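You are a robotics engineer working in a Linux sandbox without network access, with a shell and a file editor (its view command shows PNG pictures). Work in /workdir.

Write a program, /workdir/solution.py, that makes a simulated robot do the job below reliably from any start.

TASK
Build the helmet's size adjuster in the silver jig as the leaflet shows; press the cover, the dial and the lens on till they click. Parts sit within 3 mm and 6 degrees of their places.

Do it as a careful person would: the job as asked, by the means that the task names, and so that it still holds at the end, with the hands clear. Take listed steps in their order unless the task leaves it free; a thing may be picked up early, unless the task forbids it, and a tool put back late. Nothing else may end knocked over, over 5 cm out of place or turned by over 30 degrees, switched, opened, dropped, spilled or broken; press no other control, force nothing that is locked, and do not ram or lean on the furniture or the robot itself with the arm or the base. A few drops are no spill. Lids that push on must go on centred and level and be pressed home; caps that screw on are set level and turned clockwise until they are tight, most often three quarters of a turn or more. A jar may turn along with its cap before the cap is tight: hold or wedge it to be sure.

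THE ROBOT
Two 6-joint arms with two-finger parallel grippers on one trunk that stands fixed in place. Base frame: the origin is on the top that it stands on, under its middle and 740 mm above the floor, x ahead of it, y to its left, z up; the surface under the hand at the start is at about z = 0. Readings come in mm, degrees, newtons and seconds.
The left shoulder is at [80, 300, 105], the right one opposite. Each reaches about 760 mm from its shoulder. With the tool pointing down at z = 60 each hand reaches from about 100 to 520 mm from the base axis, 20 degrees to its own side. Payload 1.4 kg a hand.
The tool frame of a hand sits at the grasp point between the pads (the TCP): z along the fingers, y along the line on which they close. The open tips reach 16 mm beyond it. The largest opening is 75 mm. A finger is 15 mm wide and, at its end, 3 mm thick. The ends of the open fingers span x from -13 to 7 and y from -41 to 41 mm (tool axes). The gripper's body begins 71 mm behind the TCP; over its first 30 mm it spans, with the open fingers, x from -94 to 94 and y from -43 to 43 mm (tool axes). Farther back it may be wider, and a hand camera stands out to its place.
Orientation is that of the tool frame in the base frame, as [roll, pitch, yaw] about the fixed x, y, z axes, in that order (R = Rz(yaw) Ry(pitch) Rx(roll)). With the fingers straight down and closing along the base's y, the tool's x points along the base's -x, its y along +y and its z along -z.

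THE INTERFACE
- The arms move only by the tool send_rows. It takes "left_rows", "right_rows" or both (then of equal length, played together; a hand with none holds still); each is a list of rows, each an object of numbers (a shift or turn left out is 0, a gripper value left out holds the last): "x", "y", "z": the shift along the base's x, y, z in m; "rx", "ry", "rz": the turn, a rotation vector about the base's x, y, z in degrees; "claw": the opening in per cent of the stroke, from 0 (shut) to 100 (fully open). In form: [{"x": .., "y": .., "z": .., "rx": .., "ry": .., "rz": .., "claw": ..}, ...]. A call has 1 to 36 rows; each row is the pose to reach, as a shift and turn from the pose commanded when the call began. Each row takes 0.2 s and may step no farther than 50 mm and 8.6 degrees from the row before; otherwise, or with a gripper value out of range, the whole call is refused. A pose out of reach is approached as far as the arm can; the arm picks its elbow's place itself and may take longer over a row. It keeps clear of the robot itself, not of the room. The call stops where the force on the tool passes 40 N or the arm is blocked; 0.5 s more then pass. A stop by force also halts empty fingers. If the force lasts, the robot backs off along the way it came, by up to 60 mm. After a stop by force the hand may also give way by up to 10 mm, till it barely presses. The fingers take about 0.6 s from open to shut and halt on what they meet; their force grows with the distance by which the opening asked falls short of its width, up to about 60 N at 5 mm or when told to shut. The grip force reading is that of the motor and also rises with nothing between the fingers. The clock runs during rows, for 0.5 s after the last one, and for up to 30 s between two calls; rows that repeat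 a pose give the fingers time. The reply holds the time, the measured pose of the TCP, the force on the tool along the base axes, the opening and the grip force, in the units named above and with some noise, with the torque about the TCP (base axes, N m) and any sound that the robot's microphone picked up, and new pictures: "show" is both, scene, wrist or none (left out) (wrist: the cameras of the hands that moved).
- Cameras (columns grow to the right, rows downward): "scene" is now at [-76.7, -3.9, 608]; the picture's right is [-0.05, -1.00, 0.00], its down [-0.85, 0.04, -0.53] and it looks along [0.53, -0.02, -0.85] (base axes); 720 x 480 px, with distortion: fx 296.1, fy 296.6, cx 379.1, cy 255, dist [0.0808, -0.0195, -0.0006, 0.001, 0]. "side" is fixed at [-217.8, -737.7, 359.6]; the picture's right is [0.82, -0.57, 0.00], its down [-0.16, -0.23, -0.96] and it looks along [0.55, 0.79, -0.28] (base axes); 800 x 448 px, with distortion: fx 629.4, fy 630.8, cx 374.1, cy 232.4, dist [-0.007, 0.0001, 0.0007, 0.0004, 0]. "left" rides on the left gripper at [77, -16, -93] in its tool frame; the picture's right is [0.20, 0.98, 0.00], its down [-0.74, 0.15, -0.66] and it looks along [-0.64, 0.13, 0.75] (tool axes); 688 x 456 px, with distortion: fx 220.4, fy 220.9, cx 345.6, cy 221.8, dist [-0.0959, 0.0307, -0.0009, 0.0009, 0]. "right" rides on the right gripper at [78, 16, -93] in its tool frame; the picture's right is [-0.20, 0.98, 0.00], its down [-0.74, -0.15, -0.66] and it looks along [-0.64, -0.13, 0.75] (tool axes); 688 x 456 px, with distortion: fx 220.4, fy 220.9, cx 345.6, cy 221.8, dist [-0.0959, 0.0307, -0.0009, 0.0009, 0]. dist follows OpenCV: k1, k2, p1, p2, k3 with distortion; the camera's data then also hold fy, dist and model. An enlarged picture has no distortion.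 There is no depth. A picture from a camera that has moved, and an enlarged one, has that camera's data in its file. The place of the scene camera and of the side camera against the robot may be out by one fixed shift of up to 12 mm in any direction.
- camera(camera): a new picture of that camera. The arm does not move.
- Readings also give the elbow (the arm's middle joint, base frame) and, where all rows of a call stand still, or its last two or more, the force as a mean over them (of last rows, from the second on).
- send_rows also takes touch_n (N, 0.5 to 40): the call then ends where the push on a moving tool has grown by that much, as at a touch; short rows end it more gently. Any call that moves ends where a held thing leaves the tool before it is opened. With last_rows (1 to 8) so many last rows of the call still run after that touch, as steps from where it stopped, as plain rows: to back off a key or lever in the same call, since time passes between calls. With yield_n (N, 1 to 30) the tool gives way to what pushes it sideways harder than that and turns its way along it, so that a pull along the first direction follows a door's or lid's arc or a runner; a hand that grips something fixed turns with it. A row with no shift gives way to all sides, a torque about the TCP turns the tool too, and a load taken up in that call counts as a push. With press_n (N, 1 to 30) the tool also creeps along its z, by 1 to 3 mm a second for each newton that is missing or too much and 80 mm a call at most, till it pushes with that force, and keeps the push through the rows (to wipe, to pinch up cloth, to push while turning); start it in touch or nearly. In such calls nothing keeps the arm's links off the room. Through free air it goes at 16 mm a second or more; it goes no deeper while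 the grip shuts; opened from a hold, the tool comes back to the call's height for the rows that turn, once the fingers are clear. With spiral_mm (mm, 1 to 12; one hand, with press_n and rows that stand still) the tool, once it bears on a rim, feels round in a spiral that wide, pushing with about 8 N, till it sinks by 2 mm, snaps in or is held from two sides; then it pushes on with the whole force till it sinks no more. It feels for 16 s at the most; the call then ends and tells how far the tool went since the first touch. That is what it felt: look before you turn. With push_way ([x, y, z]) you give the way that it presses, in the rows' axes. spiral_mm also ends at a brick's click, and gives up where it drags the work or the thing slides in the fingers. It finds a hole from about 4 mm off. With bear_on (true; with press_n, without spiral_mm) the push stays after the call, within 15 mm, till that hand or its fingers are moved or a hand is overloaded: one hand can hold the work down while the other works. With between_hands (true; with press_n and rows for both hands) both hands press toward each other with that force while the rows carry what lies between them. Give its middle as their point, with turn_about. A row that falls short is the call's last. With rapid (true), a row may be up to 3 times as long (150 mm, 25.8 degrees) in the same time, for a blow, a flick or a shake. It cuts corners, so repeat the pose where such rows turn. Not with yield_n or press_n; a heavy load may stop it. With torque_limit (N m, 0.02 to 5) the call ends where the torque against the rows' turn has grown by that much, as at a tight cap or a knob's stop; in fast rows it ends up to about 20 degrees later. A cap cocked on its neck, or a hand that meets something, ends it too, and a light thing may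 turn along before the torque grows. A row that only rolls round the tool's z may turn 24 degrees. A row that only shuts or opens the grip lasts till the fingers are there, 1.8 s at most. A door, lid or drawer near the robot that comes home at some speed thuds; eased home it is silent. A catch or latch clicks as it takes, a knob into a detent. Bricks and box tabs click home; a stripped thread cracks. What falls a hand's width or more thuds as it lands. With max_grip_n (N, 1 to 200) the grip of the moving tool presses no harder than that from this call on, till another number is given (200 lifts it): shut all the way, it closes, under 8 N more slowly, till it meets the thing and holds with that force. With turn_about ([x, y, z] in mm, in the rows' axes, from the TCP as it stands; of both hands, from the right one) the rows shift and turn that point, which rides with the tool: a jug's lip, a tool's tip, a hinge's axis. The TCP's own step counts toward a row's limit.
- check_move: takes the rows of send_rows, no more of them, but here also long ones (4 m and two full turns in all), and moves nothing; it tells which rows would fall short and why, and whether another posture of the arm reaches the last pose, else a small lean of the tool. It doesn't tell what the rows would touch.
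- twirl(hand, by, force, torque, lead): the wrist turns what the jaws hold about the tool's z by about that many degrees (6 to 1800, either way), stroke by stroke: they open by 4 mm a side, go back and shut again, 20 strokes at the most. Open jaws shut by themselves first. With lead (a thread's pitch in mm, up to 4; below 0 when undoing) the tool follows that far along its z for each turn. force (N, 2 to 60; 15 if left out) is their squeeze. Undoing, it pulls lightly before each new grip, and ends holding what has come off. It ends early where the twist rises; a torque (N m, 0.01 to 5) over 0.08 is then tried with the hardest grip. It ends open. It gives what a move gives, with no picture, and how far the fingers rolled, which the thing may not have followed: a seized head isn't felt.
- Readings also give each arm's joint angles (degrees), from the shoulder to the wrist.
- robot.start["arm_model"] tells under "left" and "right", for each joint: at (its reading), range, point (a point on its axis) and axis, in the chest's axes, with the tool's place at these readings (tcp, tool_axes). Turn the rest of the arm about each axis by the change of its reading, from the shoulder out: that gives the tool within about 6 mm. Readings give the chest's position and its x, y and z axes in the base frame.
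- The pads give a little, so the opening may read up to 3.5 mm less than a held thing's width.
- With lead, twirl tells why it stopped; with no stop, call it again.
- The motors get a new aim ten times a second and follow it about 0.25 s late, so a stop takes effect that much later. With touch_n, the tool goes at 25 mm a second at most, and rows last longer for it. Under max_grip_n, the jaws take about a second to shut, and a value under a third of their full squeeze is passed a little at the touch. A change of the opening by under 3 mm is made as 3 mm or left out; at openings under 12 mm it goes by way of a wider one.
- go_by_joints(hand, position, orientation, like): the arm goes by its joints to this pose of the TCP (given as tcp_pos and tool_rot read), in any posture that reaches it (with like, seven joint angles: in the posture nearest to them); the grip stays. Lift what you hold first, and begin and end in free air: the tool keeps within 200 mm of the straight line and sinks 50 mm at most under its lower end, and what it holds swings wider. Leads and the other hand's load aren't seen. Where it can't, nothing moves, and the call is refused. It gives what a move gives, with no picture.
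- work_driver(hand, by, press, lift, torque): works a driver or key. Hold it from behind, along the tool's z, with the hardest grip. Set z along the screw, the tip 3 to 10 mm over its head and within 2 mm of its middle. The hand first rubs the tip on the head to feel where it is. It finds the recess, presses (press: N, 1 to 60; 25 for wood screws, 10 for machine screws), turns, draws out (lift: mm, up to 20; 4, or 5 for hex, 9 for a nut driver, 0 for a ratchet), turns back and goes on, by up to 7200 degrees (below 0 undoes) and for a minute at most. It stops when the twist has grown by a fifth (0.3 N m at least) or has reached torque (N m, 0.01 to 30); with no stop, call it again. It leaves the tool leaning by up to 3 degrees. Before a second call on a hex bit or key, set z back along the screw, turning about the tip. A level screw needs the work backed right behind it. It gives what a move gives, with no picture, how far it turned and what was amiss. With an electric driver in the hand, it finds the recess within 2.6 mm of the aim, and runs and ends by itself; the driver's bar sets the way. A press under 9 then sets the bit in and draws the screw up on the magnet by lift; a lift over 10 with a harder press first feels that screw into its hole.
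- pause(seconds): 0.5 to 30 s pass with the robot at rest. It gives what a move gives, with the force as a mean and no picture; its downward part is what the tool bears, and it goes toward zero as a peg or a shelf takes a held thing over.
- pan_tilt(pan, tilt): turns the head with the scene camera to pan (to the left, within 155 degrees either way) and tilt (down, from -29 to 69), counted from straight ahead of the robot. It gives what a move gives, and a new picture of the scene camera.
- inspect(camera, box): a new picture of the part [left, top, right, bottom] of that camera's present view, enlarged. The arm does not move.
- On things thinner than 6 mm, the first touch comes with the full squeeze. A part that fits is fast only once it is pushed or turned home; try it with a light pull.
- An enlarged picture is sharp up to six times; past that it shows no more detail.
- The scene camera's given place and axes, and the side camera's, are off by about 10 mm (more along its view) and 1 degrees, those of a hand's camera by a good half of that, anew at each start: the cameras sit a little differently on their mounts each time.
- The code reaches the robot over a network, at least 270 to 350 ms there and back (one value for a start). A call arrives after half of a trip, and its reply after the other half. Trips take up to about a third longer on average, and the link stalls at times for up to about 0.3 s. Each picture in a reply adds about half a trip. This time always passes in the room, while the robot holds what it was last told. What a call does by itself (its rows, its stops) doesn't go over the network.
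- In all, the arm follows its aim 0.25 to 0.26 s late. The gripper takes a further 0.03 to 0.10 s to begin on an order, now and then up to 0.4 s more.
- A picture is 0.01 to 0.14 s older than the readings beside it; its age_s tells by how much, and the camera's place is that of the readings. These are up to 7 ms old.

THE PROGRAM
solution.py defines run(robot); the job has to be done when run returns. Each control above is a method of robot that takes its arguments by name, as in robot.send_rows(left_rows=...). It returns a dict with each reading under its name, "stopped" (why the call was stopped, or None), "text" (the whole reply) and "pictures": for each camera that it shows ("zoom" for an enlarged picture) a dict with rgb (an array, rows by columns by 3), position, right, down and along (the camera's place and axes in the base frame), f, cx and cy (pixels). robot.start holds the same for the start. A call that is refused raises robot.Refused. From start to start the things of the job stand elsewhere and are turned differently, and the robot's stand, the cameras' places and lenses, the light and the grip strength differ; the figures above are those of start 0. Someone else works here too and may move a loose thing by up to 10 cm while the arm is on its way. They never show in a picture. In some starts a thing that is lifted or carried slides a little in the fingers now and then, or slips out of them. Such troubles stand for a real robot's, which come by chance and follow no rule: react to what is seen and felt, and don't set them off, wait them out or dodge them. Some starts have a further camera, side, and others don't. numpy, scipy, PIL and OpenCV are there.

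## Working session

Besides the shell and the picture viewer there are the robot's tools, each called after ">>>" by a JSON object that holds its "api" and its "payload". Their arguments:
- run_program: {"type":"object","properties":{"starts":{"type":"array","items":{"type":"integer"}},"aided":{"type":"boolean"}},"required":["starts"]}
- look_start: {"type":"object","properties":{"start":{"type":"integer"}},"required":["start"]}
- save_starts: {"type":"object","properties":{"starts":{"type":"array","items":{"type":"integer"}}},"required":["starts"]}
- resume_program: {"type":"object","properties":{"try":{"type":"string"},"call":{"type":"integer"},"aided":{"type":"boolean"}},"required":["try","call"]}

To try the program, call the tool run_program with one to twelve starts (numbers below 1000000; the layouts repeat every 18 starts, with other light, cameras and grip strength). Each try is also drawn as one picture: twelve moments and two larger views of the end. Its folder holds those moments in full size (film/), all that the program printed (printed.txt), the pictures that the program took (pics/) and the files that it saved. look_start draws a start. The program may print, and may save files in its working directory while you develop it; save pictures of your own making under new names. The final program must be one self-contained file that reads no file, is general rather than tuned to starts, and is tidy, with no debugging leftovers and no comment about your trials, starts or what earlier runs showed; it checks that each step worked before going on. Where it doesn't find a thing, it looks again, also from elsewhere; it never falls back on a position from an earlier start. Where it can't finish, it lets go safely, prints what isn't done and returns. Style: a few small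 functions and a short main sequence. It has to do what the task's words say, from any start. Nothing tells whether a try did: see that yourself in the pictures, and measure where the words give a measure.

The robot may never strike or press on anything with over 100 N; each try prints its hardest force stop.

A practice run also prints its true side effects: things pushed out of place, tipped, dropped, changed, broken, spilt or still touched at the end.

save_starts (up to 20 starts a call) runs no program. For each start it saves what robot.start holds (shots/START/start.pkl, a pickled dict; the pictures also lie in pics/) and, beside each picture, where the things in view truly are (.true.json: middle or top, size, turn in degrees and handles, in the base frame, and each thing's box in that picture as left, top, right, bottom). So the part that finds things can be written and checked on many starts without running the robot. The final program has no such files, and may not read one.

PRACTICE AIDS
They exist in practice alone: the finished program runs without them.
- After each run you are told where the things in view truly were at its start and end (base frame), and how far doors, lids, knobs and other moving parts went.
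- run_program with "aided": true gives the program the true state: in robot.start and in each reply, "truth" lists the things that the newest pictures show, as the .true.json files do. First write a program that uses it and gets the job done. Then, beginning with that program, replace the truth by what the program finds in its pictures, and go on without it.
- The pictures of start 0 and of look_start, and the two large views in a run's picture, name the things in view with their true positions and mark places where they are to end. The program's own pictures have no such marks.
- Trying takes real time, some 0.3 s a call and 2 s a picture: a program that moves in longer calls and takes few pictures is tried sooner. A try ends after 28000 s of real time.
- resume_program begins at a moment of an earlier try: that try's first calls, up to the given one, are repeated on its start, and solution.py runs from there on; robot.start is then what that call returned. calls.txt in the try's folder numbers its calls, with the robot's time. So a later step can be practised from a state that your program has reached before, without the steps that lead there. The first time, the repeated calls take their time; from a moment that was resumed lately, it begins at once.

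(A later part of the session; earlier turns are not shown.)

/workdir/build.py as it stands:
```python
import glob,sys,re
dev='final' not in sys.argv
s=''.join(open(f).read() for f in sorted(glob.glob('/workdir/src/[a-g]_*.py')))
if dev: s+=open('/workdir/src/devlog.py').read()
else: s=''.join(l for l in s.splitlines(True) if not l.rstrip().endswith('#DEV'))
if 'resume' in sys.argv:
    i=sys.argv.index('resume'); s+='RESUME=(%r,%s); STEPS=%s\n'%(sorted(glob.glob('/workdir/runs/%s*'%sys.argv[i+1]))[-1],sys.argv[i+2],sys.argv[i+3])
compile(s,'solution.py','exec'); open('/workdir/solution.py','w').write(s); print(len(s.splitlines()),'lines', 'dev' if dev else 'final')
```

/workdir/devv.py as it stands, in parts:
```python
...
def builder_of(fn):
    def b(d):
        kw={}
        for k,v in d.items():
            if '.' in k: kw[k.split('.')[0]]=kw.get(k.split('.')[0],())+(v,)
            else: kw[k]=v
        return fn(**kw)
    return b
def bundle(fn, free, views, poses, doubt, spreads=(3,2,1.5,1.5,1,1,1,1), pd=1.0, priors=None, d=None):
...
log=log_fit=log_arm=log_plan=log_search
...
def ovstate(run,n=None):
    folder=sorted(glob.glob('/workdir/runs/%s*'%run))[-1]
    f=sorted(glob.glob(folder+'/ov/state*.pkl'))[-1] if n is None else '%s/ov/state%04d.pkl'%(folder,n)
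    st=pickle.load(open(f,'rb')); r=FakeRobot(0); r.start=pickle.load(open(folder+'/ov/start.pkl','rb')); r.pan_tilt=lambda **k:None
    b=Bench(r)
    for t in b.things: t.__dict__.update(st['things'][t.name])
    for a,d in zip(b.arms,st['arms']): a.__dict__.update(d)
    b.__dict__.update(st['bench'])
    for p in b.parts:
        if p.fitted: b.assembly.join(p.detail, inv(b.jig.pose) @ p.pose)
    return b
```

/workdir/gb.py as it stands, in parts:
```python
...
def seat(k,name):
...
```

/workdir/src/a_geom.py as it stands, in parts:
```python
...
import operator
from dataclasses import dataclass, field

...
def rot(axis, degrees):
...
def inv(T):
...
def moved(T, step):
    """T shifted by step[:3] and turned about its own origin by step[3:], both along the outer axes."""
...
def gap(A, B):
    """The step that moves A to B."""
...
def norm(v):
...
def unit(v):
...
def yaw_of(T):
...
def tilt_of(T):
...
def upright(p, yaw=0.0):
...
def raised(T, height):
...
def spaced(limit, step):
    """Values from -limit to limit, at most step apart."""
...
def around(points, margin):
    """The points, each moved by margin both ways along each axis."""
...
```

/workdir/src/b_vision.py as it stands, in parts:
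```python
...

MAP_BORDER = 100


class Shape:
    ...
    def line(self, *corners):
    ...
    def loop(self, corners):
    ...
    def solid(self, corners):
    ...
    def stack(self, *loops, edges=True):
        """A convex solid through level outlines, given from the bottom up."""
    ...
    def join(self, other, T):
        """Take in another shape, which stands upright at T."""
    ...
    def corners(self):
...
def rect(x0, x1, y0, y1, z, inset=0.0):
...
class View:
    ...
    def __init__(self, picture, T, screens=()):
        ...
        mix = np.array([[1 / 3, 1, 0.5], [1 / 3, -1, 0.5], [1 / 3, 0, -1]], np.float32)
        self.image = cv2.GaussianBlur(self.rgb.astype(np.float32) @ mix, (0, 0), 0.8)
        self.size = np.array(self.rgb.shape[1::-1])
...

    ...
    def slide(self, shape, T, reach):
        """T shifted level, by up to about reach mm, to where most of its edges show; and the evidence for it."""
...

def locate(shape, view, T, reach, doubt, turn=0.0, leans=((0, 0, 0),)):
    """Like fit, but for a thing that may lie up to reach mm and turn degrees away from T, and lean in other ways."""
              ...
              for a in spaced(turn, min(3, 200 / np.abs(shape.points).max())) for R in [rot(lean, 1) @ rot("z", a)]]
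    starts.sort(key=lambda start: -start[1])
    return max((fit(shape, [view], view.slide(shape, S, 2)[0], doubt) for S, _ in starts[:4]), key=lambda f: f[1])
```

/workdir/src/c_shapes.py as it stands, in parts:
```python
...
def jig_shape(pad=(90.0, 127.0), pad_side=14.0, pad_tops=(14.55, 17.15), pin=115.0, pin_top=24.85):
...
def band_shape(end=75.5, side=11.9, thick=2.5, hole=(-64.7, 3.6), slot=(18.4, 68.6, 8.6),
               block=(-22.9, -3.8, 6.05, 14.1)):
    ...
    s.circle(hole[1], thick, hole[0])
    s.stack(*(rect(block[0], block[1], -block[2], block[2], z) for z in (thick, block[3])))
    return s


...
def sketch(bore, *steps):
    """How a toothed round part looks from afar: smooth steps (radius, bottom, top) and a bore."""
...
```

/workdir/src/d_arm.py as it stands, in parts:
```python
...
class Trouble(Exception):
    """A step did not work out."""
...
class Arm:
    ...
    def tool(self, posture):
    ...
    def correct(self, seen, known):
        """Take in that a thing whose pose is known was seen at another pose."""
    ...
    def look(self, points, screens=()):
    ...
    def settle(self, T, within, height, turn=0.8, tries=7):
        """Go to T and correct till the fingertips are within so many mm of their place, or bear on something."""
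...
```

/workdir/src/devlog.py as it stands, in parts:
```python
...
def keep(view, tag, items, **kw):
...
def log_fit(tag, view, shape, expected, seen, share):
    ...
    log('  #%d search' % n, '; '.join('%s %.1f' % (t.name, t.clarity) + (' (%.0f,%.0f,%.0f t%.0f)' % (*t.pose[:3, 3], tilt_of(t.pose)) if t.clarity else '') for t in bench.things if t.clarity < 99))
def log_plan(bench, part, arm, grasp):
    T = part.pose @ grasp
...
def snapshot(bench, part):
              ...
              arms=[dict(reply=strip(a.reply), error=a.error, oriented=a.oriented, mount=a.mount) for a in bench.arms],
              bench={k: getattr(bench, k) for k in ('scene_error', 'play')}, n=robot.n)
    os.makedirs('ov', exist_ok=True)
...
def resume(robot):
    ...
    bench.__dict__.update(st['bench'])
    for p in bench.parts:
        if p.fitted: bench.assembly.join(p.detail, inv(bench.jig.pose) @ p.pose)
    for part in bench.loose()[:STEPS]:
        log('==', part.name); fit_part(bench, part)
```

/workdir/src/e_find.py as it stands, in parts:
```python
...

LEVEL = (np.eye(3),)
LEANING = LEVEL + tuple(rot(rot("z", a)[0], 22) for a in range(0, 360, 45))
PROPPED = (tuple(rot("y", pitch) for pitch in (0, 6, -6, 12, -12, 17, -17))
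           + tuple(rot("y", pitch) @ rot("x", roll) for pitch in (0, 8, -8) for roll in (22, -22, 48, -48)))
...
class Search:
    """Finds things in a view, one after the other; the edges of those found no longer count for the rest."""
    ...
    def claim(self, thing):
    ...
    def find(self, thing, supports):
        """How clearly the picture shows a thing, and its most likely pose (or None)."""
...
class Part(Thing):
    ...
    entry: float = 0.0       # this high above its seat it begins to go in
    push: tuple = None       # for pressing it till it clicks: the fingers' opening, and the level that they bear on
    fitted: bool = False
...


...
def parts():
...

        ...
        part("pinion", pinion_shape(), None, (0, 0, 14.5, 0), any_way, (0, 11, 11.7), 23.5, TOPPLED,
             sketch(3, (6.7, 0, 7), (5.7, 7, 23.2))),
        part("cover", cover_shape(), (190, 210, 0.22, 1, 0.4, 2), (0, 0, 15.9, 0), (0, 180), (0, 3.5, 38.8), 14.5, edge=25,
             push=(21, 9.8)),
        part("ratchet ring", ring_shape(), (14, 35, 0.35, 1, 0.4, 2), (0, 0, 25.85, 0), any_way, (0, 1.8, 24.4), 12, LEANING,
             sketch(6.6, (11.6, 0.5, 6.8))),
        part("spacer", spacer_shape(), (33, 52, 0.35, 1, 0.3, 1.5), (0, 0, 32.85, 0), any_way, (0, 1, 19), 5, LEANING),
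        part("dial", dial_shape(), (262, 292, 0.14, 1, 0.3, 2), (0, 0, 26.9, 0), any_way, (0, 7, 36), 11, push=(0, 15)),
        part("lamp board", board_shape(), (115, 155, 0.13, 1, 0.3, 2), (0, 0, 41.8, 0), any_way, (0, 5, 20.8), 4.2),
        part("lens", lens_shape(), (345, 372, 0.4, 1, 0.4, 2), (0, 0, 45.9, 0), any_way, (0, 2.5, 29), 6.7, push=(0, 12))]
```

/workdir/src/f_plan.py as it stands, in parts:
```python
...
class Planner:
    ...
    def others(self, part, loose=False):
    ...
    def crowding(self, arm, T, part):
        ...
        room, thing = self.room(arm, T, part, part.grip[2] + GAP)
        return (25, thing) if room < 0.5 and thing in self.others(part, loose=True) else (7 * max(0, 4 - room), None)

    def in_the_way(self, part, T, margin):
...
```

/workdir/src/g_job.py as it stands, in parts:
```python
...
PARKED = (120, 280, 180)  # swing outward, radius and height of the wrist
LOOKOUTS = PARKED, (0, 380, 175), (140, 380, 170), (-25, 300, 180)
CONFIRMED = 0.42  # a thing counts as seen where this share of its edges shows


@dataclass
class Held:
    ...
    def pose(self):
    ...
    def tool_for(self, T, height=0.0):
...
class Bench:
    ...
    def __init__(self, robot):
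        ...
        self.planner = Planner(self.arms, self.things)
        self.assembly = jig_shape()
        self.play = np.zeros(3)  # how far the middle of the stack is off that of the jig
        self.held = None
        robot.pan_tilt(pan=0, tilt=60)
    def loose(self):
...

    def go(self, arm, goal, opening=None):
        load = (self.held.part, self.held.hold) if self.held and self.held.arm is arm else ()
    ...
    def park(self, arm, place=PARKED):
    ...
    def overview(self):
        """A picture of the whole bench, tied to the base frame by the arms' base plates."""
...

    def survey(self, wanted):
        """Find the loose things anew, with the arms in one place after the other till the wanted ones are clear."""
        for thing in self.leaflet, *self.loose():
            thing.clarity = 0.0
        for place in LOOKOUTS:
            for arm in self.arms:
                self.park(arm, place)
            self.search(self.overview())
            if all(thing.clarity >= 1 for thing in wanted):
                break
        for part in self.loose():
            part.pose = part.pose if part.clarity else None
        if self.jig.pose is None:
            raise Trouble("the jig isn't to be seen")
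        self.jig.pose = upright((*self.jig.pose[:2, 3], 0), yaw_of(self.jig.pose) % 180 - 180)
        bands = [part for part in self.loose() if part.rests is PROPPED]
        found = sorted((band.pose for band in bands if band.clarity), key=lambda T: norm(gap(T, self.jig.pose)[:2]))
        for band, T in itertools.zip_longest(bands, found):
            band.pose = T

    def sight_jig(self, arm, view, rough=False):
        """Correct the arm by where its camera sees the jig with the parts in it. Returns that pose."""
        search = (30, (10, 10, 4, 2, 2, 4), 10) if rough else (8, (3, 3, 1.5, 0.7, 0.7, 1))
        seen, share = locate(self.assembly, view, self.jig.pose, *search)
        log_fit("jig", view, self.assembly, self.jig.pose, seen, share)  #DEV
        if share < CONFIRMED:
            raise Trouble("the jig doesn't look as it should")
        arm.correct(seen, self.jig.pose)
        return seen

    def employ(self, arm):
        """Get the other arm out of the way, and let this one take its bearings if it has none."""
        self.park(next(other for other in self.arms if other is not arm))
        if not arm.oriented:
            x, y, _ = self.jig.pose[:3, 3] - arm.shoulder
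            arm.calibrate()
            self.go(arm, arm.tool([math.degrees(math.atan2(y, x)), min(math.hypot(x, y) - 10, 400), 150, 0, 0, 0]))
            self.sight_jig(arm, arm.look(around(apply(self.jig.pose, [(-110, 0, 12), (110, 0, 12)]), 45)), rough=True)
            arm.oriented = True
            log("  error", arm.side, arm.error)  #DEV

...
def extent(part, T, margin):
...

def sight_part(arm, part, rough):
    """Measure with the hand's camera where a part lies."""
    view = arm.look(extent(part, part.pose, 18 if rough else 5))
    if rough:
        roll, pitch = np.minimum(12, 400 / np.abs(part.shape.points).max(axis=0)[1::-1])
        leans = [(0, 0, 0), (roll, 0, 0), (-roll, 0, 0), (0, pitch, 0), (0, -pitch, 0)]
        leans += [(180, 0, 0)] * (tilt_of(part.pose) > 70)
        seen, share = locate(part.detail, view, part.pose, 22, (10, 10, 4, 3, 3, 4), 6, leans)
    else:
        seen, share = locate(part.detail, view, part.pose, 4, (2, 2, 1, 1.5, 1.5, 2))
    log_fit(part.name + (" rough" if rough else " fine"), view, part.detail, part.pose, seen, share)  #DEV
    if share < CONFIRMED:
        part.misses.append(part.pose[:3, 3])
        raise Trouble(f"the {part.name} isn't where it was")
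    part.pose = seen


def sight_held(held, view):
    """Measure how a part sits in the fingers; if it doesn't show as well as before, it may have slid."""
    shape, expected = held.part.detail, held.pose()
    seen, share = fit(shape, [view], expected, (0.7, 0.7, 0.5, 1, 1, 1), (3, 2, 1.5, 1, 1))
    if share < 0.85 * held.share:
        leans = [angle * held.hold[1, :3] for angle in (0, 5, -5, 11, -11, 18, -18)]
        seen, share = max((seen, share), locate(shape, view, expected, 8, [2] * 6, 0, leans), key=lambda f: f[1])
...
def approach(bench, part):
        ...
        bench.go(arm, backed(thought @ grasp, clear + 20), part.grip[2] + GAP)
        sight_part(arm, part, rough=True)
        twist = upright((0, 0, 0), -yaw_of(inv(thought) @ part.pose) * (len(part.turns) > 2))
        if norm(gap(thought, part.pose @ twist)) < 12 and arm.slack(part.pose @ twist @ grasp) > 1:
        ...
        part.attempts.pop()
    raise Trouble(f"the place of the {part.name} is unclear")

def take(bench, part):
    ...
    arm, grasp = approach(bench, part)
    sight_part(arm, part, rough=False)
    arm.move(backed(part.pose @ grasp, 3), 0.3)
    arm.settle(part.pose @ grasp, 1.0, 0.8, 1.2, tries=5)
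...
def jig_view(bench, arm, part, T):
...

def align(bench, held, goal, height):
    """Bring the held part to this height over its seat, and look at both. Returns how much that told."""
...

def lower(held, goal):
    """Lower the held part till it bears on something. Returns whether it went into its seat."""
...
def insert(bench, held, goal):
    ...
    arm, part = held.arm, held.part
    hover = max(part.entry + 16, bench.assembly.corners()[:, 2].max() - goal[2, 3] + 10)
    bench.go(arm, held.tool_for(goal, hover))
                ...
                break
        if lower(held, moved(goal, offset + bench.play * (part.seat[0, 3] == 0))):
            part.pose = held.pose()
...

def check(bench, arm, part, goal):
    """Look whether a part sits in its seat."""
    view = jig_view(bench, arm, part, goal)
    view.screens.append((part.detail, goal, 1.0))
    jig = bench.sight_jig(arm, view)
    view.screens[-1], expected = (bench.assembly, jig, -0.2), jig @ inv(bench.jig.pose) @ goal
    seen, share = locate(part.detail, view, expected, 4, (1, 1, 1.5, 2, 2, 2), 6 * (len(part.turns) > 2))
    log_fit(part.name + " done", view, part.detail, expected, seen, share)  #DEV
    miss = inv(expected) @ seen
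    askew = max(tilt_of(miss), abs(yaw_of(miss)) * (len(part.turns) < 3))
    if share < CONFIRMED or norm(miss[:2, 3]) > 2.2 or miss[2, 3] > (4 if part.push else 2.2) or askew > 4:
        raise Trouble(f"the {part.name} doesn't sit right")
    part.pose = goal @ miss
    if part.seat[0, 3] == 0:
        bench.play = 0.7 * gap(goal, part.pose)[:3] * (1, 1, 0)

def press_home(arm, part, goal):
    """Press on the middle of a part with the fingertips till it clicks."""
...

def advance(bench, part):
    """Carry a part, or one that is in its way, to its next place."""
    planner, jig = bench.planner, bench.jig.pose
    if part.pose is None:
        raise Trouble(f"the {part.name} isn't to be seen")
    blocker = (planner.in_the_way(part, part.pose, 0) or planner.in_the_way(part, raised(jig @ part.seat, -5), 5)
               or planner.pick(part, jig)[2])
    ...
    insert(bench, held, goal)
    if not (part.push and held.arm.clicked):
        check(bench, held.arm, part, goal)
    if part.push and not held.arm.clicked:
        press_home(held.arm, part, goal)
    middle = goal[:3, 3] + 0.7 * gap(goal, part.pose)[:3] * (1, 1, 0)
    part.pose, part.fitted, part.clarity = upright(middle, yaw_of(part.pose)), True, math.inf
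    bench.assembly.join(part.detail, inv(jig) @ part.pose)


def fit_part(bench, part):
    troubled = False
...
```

View /workdir/v/a.png

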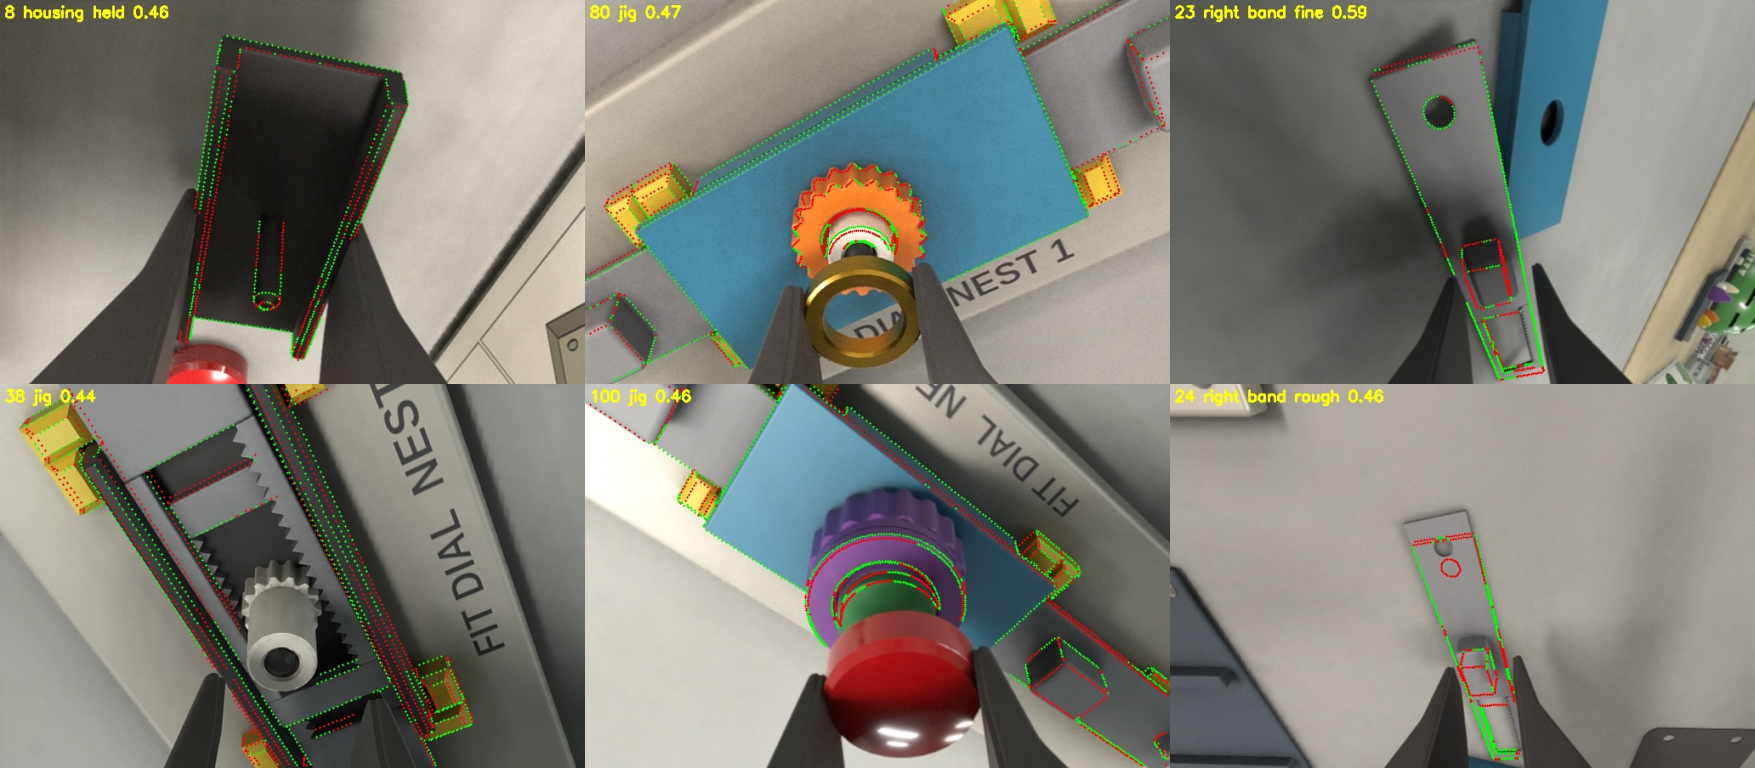

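```bash
cd /workdir && python - <<'EOF'
def sub(p,*pairs):
    s=open(p).read()
    for a,b in pairs:
        if isinstance(a,tuple):
            i=s.index(a[0]); j=s.index(a[1],i); s=s[:i]+b+s[j:]
        else:
            assert s.count(a)==1,(p,a,s.count(a)); s=s.replace(a,b)
    open(p,'w').write(s)
import inspect; open('ed.py','w').write('''def sub(p,*pairs):
    s=open(p).read()
    for a,b in pairs:
        if isinstance(a,tuple):
            i=s.index(a[0]); j=s.index(a[1],i) if a[1] else len(s); s=s[:i]+b+s[j:]
        else:
            assert s.count(a)==1,(p,a,s.count(a)); s=s.replace(a,b)
    open(p,'w').write(s)
''')
sub('src/a_geom.py',('from dataclasses import dataclass, field','from dataclasses import dataclass, field, replace'))
sub('src/b_vision.py',
 ('self.image = cv2.GaussianBlur(self.rgb.astype(np.float32) @ mix, (0, 0), 0.8)',
  'self.image = cv2.GaussianBlur(13 * np.float32(self.rgb) ** 0.6 @ mix, (0, 0), 0.8)'),
 (('def locate(',"    starts.sort"),'''def locate(shape, view, T, reach, doubt, turn=0.0, leans=LEVEL):
    """Like fit, but for a thing that may lie up to reach mm and turn degrees away from T, and lean in other ways."""
    sight, middle = T[:3, 3] - view.T[:3, 3], shape.points.mean(axis=0)
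    turns = [lean @ rot("z", a) for lean in leans for a in spaced(turn, min(3, 200 / np.abs(shape.points).max()))]
    starts = [view.slide(shape, moved(T @ pose(R, middle - R @ middle), unit(sight) * depth), reach)
              for depth in spaced(2 * doubt[2], norm(sight) / 120 + 3) for R in turns]
'''),
 ('MAP_BORDER = 100\n','MAP_BORDER = 100\nLEVEL = (np.eye(3),)\n'))
sub('src/c_shapes.py',
 ('''    s.stack(*(rect(block[0], block[1], -block[2], block[2], z) for z in (thick, block[3])))
''','''    foot, top = (rect(block[0], block[1], -block[2], block[2], z) for z in (thick, block[3]))
    s.solid(foot + top)
    s.loop(top)
    for column in zip(foot, top):
        s.line(*column)
'''))
sub('src/e_find.py',('LEVEL = (np.eye(3),)\n',''),
 ('''    push: tuple = None ''','''    onto: str = None         # the part that centres it
    push: tuple = None '''),
 ('''             sketch(3, (6.7, 0, 7), (5.7, 7, 23.2))),''','''             sketch(3, (6.7, 0.8, 7.6), (5.7, 7.6, 23.2)), onto="housing"),'''),
 ('push=(21, 9.8))','onto="pinion", push=(21, 9.8))'),
 ('sketch(6.6, (11.6, 0.5, 6.8))),','sketch(6.6, (11.6, 0.5, 6.8)), onto="pinion"),'),
 ('(0, 1, 19), 5, LEANING),','(0, 1, 19), 5, LEANING, onto="pinion"),'),
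 ('11, push=(0, 15))','11, onto="pinion", push=(0, 15))'),
 ('(0, 5, 20.8), 4.2)','(0, 5, 20.8), 4.2, onto="dial")'),
 ('6.7, push=(0, 12))','6.7, onto="dial", push=(0, 12))'))
sub('src/f_plan.py',
 ('''        return (25, thing) if room < 0.5 and thing in self.others(part, loose=True) else (7 * max(0, 4 - room), None)
''','''        if room < 0.5 and thing in self.others(part, loose=True):
            return 25, thing
        return 7 * max(0, 4 - room) if room > -15 else math.inf, None
'''))
sub('src/g_job.py',
 ('LOOKOUTS = PARKED, (0, 380, 175), (140, 380, 170), (-25, 300, 180)\nCONFIRMED = 0.42  # a thing counts as seen where this share of its edges shows\n',
  '''LOOKOUTS = PARKED, (0, 380, 175)
SWEEP = [(x, y, 0) for x in (50, 220, 400) for y in (-480, -290, -100, 100, 290, 480) if (x, abs(y)) != (50, 290)]
CONFIRMED = 0.47  # a part counts as seen where this share of its edges shows
'''),
 ('''        self.assembly = jig_shape()
        self.play = np.zeros(3)  # how far the middle of the stack is off that of the jig
''',''),
 ('''    def go(self''','''    def assembly(self):
        """The shape of the jig with the parts in it."""
        shape = jig_shape()
        for part in self.parts:
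            if part.fitted:
                shape.join(part.detail, inv(self.jig.pose) @ part.pose)
        return shape

    def base_of(self, part):
        return next((other for other in self.parts if other.name == part.onto), None)

    def go(self'''),
 (('    def survey(','    def sight_jig'),'''    def survey(self, wanted):
        """Find the loose things anew, with the arms in one place after the other till the wanted ones are clear."""
        for thing in self.leaflet, *self.loose():
            thing.clarity = 0.0
        for place in LOOKOUTS:
            for arm in self.arms:
                self.park(arm, place)
            self.search(self.overview())
            if all(thing.clarity >= 1 for thing in wanted):
                break
        if self.jig.pose is None:
            raise Trouble("the jig isn't to be seen")
        self.jig.pose = upright((*self.jig.pose[:2, 3], 0), yaw_of(self.jig.pose) % 180 - 180)
        bands = [part for part in self.loose() if part.rests is PROPPED and part.clarity >= 1]
        for band, T in zip(bands, sorted((band.pose for band in bands), key=lambda T: norm(gap(T, self.jig.pose)[:2]))):
            band.pose = T

    def look_down(self, place):
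        """The nearer arm, and a search in its camera's view from above a place, with the things known there."""
        arm = min(self.arms, key=lambda arm: norm(arm.shoulder - place))
        self.employ(arm)
        x, y, _ = place - arm.shoulder
        swing = np.clip(math.degrees(math.atan2(y, x)), -135, 135)
        self.go(arm, arm.tool([swing, np.clip(math.hypot(x, y) + 50, 240, 400), 160, 0, 0, 0]), 75)
        view = arm.look(around(place, 130))
        masks = [(self.stand.shape, np.eye(4), -20), (self.leaflet.shape, self.leaflet.pose, 0), *view.screens]
        search, known = Search(view, [mask for mask in masks if mask[1] is not None]), []
        for thing in self.jig, *self.trays, *self.parts:
            if thing.clarity >= 1 and norm(thing.pose[:3, 3] - place) < 330:
                T, share = locate(thing.shape, view, thing.pose, 18, (8, 8, 3, 1.5, 1.5, 3))
                known.append(replace(thing, pose=T if share > 0.4 else thing.pose))
                search.claim(known[-1])
        return arm, search, known

    def scout(self, part):
        """Look for a part with the hands' cameras: first where it seemed to be, then all over the bench."""
        guess = (self.jig.pose if part.pose is None else part.pose)[:3, 3] * (1, 1, 0)
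        part.clarity = 0.0
        for place in sorted([guess, *np.array(SWEEP, float)], key=lambda place: norm(place - guess)):
            arm, search, known = self.look_down(place)
            clarity, T = search.find(part, known)
            log_scout(search.view, part, known, clarity, T)  #DEV
            if clarity > 0.6:
                part.pose = T
                if sight_part(arm, part, rough=True) > CONFIRMED + 0.08:
                    part.clarity = max(1, clarity)
                    return
        raise Trouble(f"the {part.name} isn't to be seen")

'''),
 (('    def sight_jig(','    def employ'),'''    def sight_jig(self, arm, view, rough=False):
        """Correct the arm, and its view, by where that shows the jig with the parts in it."""
        search = (30, (10, 10, 4, 2, 2, 4), 10) if rough else (8, (3, 3, 1.5, 0.7, 0.7, 1))
        seen, share = locate(self.assembly(), view, self.jig.pose, *search)
        log_fit("jig", view, self.assembly(), self.jig.pose, seen, share)  #DEV
        if share < 0.36:
            raise Trouble("the jig doesn't look as it should")
        arm.correct(seen, self.jig.pose)
        shift = self.jig.pose @ inv(seen)
        view.T, view.screens = shift @ view.T, [(shape, shift @ T, margin) for shape, T, margin in view.screens]

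'''),
 (('def sight_part(','def sight_held'),'''def sight_part(arm, part, rough):
    """Measure with the hand's camera where a part lies. Returns the share of its edges that showed."""
    view, spin = arm.look(extent(part, part.pose, 22 if rough else 5)), 12 if len(part.turns) > 2 else 6
    if rough:
        roll, pitch = np.minimum(12, 400 / np.abs(part.shape.points).max(axis=0)[1::-1])
        leans = [rot("x", a) for a in (0, roll, -roll)] + [rot("y", a) for a in (pitch, -pitch)]
        if part.rests is PROPPED or tilt_of(part.pose) > 70:
            leans += [R @ rot("z" if part.rests is PROPPED else "x", 180) for R in leans]
        seen, share = locate(part.detail, view, part.pose, 25, (10, 10, 7, 3, 3, 4), spin, leans)
    else:
        seen, share = locate(part.detail, view, part.pose, 4, (2, 2, 1, 1.5, 1.5, 2))
    log_fit(part.name + (" rough" if rough else " fine"), view, part.detail, part.pose, seen, share)  #DEV
    if share < CONFIRMED:
        part.misses.append(part.pose[:3, 3])
    else:
        part.pose = seen
    return share


'''),
 ('leans = [angle * held.hold[1, :3] for angle in (0, 5, -5, 11, -11, 18, -18)]','leans = [rot(held.hold[1, :3], angle) for angle in (0, 5, -5, 11, -11, 18, -18)]'),
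 ('''        sight_part(arm, part, rough=True)
        twist''','''        if sight_part(arm, part, rough=True) < CONFIRMED:
            part.attempts.pop()
            break
        twist'''),
 ('''    raise Trouble(f"the place of the {part.name} is unclear")''','''    raise Trouble(f"the {part.name} isn't where it seemed to be")'''),
 ('''    sight_part(arm, part, rough=False)
''','''    if sight_part(arm, part, rough=False) < CONFIRMED:
        raise Trouble(f"the {part.name} isn't where it was")
'''),
 (('def align(','def lower('),'''def sight_seated(bench, part, view, T, reach):
    """Where a part shows that sits at the height of T, and the share of its edges that show."""
    view.screens.append((bench.assembly(), bench.jig.pose, -0.2))
    spin = 12 * (len(part.turns) > 2)
    seen, share = locate(part.detail, view, T, reach, (0.7, 0.7, 0.1, 0.1, 0.1, 3 if spin else 1), spin)
    log_fit(part.name + " seated", view, part.detail, T, seen, share)  #DEV
    return upright((*seen[:2, 3], T[2, 3]), yaw_of(seen)), share


def align(bench, held, goal, height):
    """Bring the held part to this height over its seat, and look at it and at what it goes onto.
    Returns how much that told."""
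    held.arm.settle(held.tool_for(goal, height), 1.2, 1.5, 1.0, tries=4)
    before, view = held.pose(), jig_view(bench, held.arm, held.part, held.pose())
    sight_held(held, view)
    view.screens.append((held.part.detail, held.pose(), 1.0))
    bench.sight_jig(held.arm, view)
    base = bench.base_of(held.part)
    if base:
        T, share = sight_seated(bench, base, view, base.pose, 1)
        if share > CONFIRMED and norm(gap(bench.jig.pose, T)[:2]) < 2:
            base.pose = T
        goal[:2, 3] = base.pose[:2, 3]
    return norm(gap(before, held.pose()))


'''),
 ('bench.assembly.corners()','bench.assembly().corners()'),
 ('moved(goal, offset + bench.play * (part.seat[0, 3] == 0))','moved(goal, offset)'),
 (('def check(','def press_home'),'''def check(bench, arm, part, goal):
    """Look whether a part sits in its seat; one that sits too high or askew seems to lie to the side."""
    view, expected = jig_view(bench, arm, part, goal), raised(goal, 1.2 * bool(part.push and not arm.clicked))
    view.screens.append((part.detail, expected, 1.0))
    bench.sight_jig(arm, view)
    view.screens.pop()
    T, share = sight_seated(bench, part, view, expected, 5)
    miss = gap(expected, T)
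    if share < CONFIRMED or norm(miss[:2]) > 2.4 or abs(miss[5]) > 4 and len(part.turns) < 3:
        raise Trouble(f"the {part.name} doesn't sit right")
    part.pose = upright(goal[:3, 3] + 0.7 * miss[:3], yaw_of(T))


'''),
 (('def advance(','    blocker ='),'''def advance(bench, part):
    """Carry a part, or one that is in its way, to its next place."""
    planner, jig = bench.planner, bench.jig.pose
    if part.clarity < 1.2 or tilt_of(part.pose) > 70:
        bench.scout(part)
'''),
 (('    if not (part.push and held.arm.clicked):','def fit_part'),'''    check(bench, held.arm, part, goal)
    if part.push and not held.arm.clicked:
        press_home(held.arm, part, part.pose)
    part.fitted, part.clarity = True, math.inf


'''))
sub('src/devlog.py',("('scene_error', 'play')","('scene_error',)"),
 (("    for p in bench.parts:\n        if p.fitted","    for part in bench.loose()"),''),
 ('def log_plan(','''def log_scout(view, part, known, clarity, T):
    n = keep(view, 'scout %s %.1f' % (part.name, clarity), [(t.shape, t.pose) for t in known] + ([] if T is None else [(part.shape, T)]))
    log('  #%d scout' % n, part.name, '%.1f' % clarity, None if T is None else (T[:3, 3], round(tilt_of(T))))
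def log_plan('''))
sub('devv.py',(("    for p in b.parts:\n        if p.fitted","    return b"),''))
EOF
python build.py && sed -n '/^def insert/,/^def check/p' src/g_job.py && bash par.sh t4.py
```

```text
1589 lines dev
def insert(bench, held, goal):
    """Put the held part into its seat and let go of it. If it catches, lift it and try a little to the side."""
    arm, part = held.arm, held.part
    hover = max(part.entry + 16, bench.assembly().corners()[:, 2].max() - goal[2, 3] + 10)
    bench.go(arm, held.tool_for(goal, hover))
    align(bench, held, goal, hover)
    for offset in PROBES:
        log("  probe", offset)  #DEV
        for _ in range(3):
            if align(bench, held, goal, part.entry + 4) < 2.0:
                break
        if lower(held, moved(goal, offset)):
            part.pose = held.pose()
            return let_go(bench)
        arm.ease()
        arm.move(raised(arm.pose(), 5))
    raise Trouble(f"the {part.name} won't go in")


def check(bench, arm, part, goal):
0 lea 4.9 jig 4.0 tra 5.5 tra 5.1 hou 1.9 ban 2.7 ban 2.0 pin 2.8 cov 4.1 rin 7.1 spa 2.1 dia 6.2 boa 7.3 len 5.2 v1 16s
1 lea 5.1 jig 4.0 tra 6.0 tra 5.4 hou 4.0 ban 3.0 ban 2.9 pin 3.1 cov 4.9 rin 8.3 spa 1.5 dia 6.8 boa 5.6 len 5.2 v1 17s
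2 lea 5.2 jig 4.1 tra 2.7 tra 6.0 hou 3.5 ban 2.5 ban 0.7 [e8 z22 t17/0] pin 2.3 cov 1.4 rin 8.1 spa 2.0 dia 5.9 boa 5.0 len 5.0 v2 20s
3 lea 5.6 jig 3.9 tra 4.8 tra 5.4 hou 3.4 ban 2.7 ban 2.7 pin 2.3 cov 4.7 rin 6.1 spa 2.0 dia 6.0 boa 4.7 len 5.7 v1 15s
4 lea 5.6 jig 3.9 tra 3.8 tra 4.0 hou 2.8 ban 2.2 [e7 z3 t5/2] ban 2.0 pin 1.6 cov 5.1 rin 3.3 spa 2.3 [e2 z-4 t5/0] dia 5.9 boa 6.8 len 5.4 v1 17s
5 lea 4.7 jig 3.9 tra 4.8 tra 5.9 hou 3.5 ban 2.7 [e2 z4 t1/0] ban 1.1 pin 2.0 cov 4.2 rin 4.0 spa 1.1 dia 5.1 boa 6.6 len 5.2 v1 16s
6 lea 5.5 jig 4.0 tra 4.9 tra 6.2 hou 3.1 ban 2.2 ban 1.3 pin 2.4 cov 3.8 rin 8.1 spa 2.7 dia 5.1 boa 5.8 len 4.7 v2 19s
7 lea 5.3 jig 3.7 tra 4.3 tra 5.6 hou 3.4 ban 2.2 ban 1.8 pin 1.5 cov 4.8 rin 8.7 spa 1.9 dia 5.4 boa 8.2 len 5.8 v1 16s
8 lea 4.8 jig 3.9 tra 4.1 tra 5.6 hou 3.6 ban 2.1 ban 1.7 pin 1.9 cov 5.2 rin 8.9 spa 1.4 dia 5.1 boa 8.0 len 5.0 v1 14s
9 lea 5.4 jig 4.0 tra 5.3 tra 5.2 hou 3.3 ban 1.7 ban 1.9 pin 1.9 cov 4.9 rin 3.0 spa 1.9 dia 5.4 boa 5.6 len 5.2 v1 15s
10 lea 5.6 jig 3.5 tra 4.1 tra 4.1 hou 3.9 ban 3.0 ban 1.3 pin 2.3 cov 6.1 rin 3.5 spa 2.4 dia 6.1 boa 8.0 len 4.8 v1 16s
11 lea 5.4 jig 4.2 tra 5.8 tra 4.9 hou 3.7 ban 2.7 ban 2.5 pin 0.9 cov 5.6 rin 5.5 spa 2.2 dia 5.6 boa 7.4 len 5.6 v2 20s
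12 lea 4.9 jig 3.9 tra 6.0 tra 5.3 hou 3.7 ban 2.4 [e3 z6 t2/0] ban 2.4 pin 1.7 cov 4.8 rin 2.4 spa 1.7 dia 5.8 boa 6.8 len 6.4 v1 15s
13 lea 5.5 jig 3.5 tra 5.2 tra 4.2 hou 2.8 ban 2.2 ban 2.1 pin 3.1 cov 5.2 rin 3.4 spa 2.1 dia 1.3 boa 7.1 len 4.9 v1 16s
14 lea 4.5 jig 4.1 tra 5.4 tra 5.9 hou 2.8 ban 2.4 ban 2.2 pin 2.2 cov 4.6 rin 3.2 spa 1.2 dia 5.2 boa 6.7 len 6.2 v1 18s
15 lea 2.7 jig 3.7 tra 5.8 tra 5.2 hou 3.4 ban 2.0 ban 1.4 pin 2.7 cov 5.2 rin 2.6 spa 1.7 dia 5.3 boa 8.0 len 5.6 v1 16s
16 lea 5.7 jig 3.9 tra 5.5 tra 5.3 hou 3.5 ban 3.4 ban 2.1 pin 1.9 cov 4.8 rin 7.2 spa 2.5 dia 6.0 boa 4.4 len 5.5 v1 16s
17 lea 5.4 jig 4.2 tra 6.0 tra 5.9 hou 3.2 ban 2.2 ban 1.6 pin 2.1 cov 2.1 rin 5.3 spa 1.8 dia 6.4 boa 6.5 len 4.7 v1 18s
```

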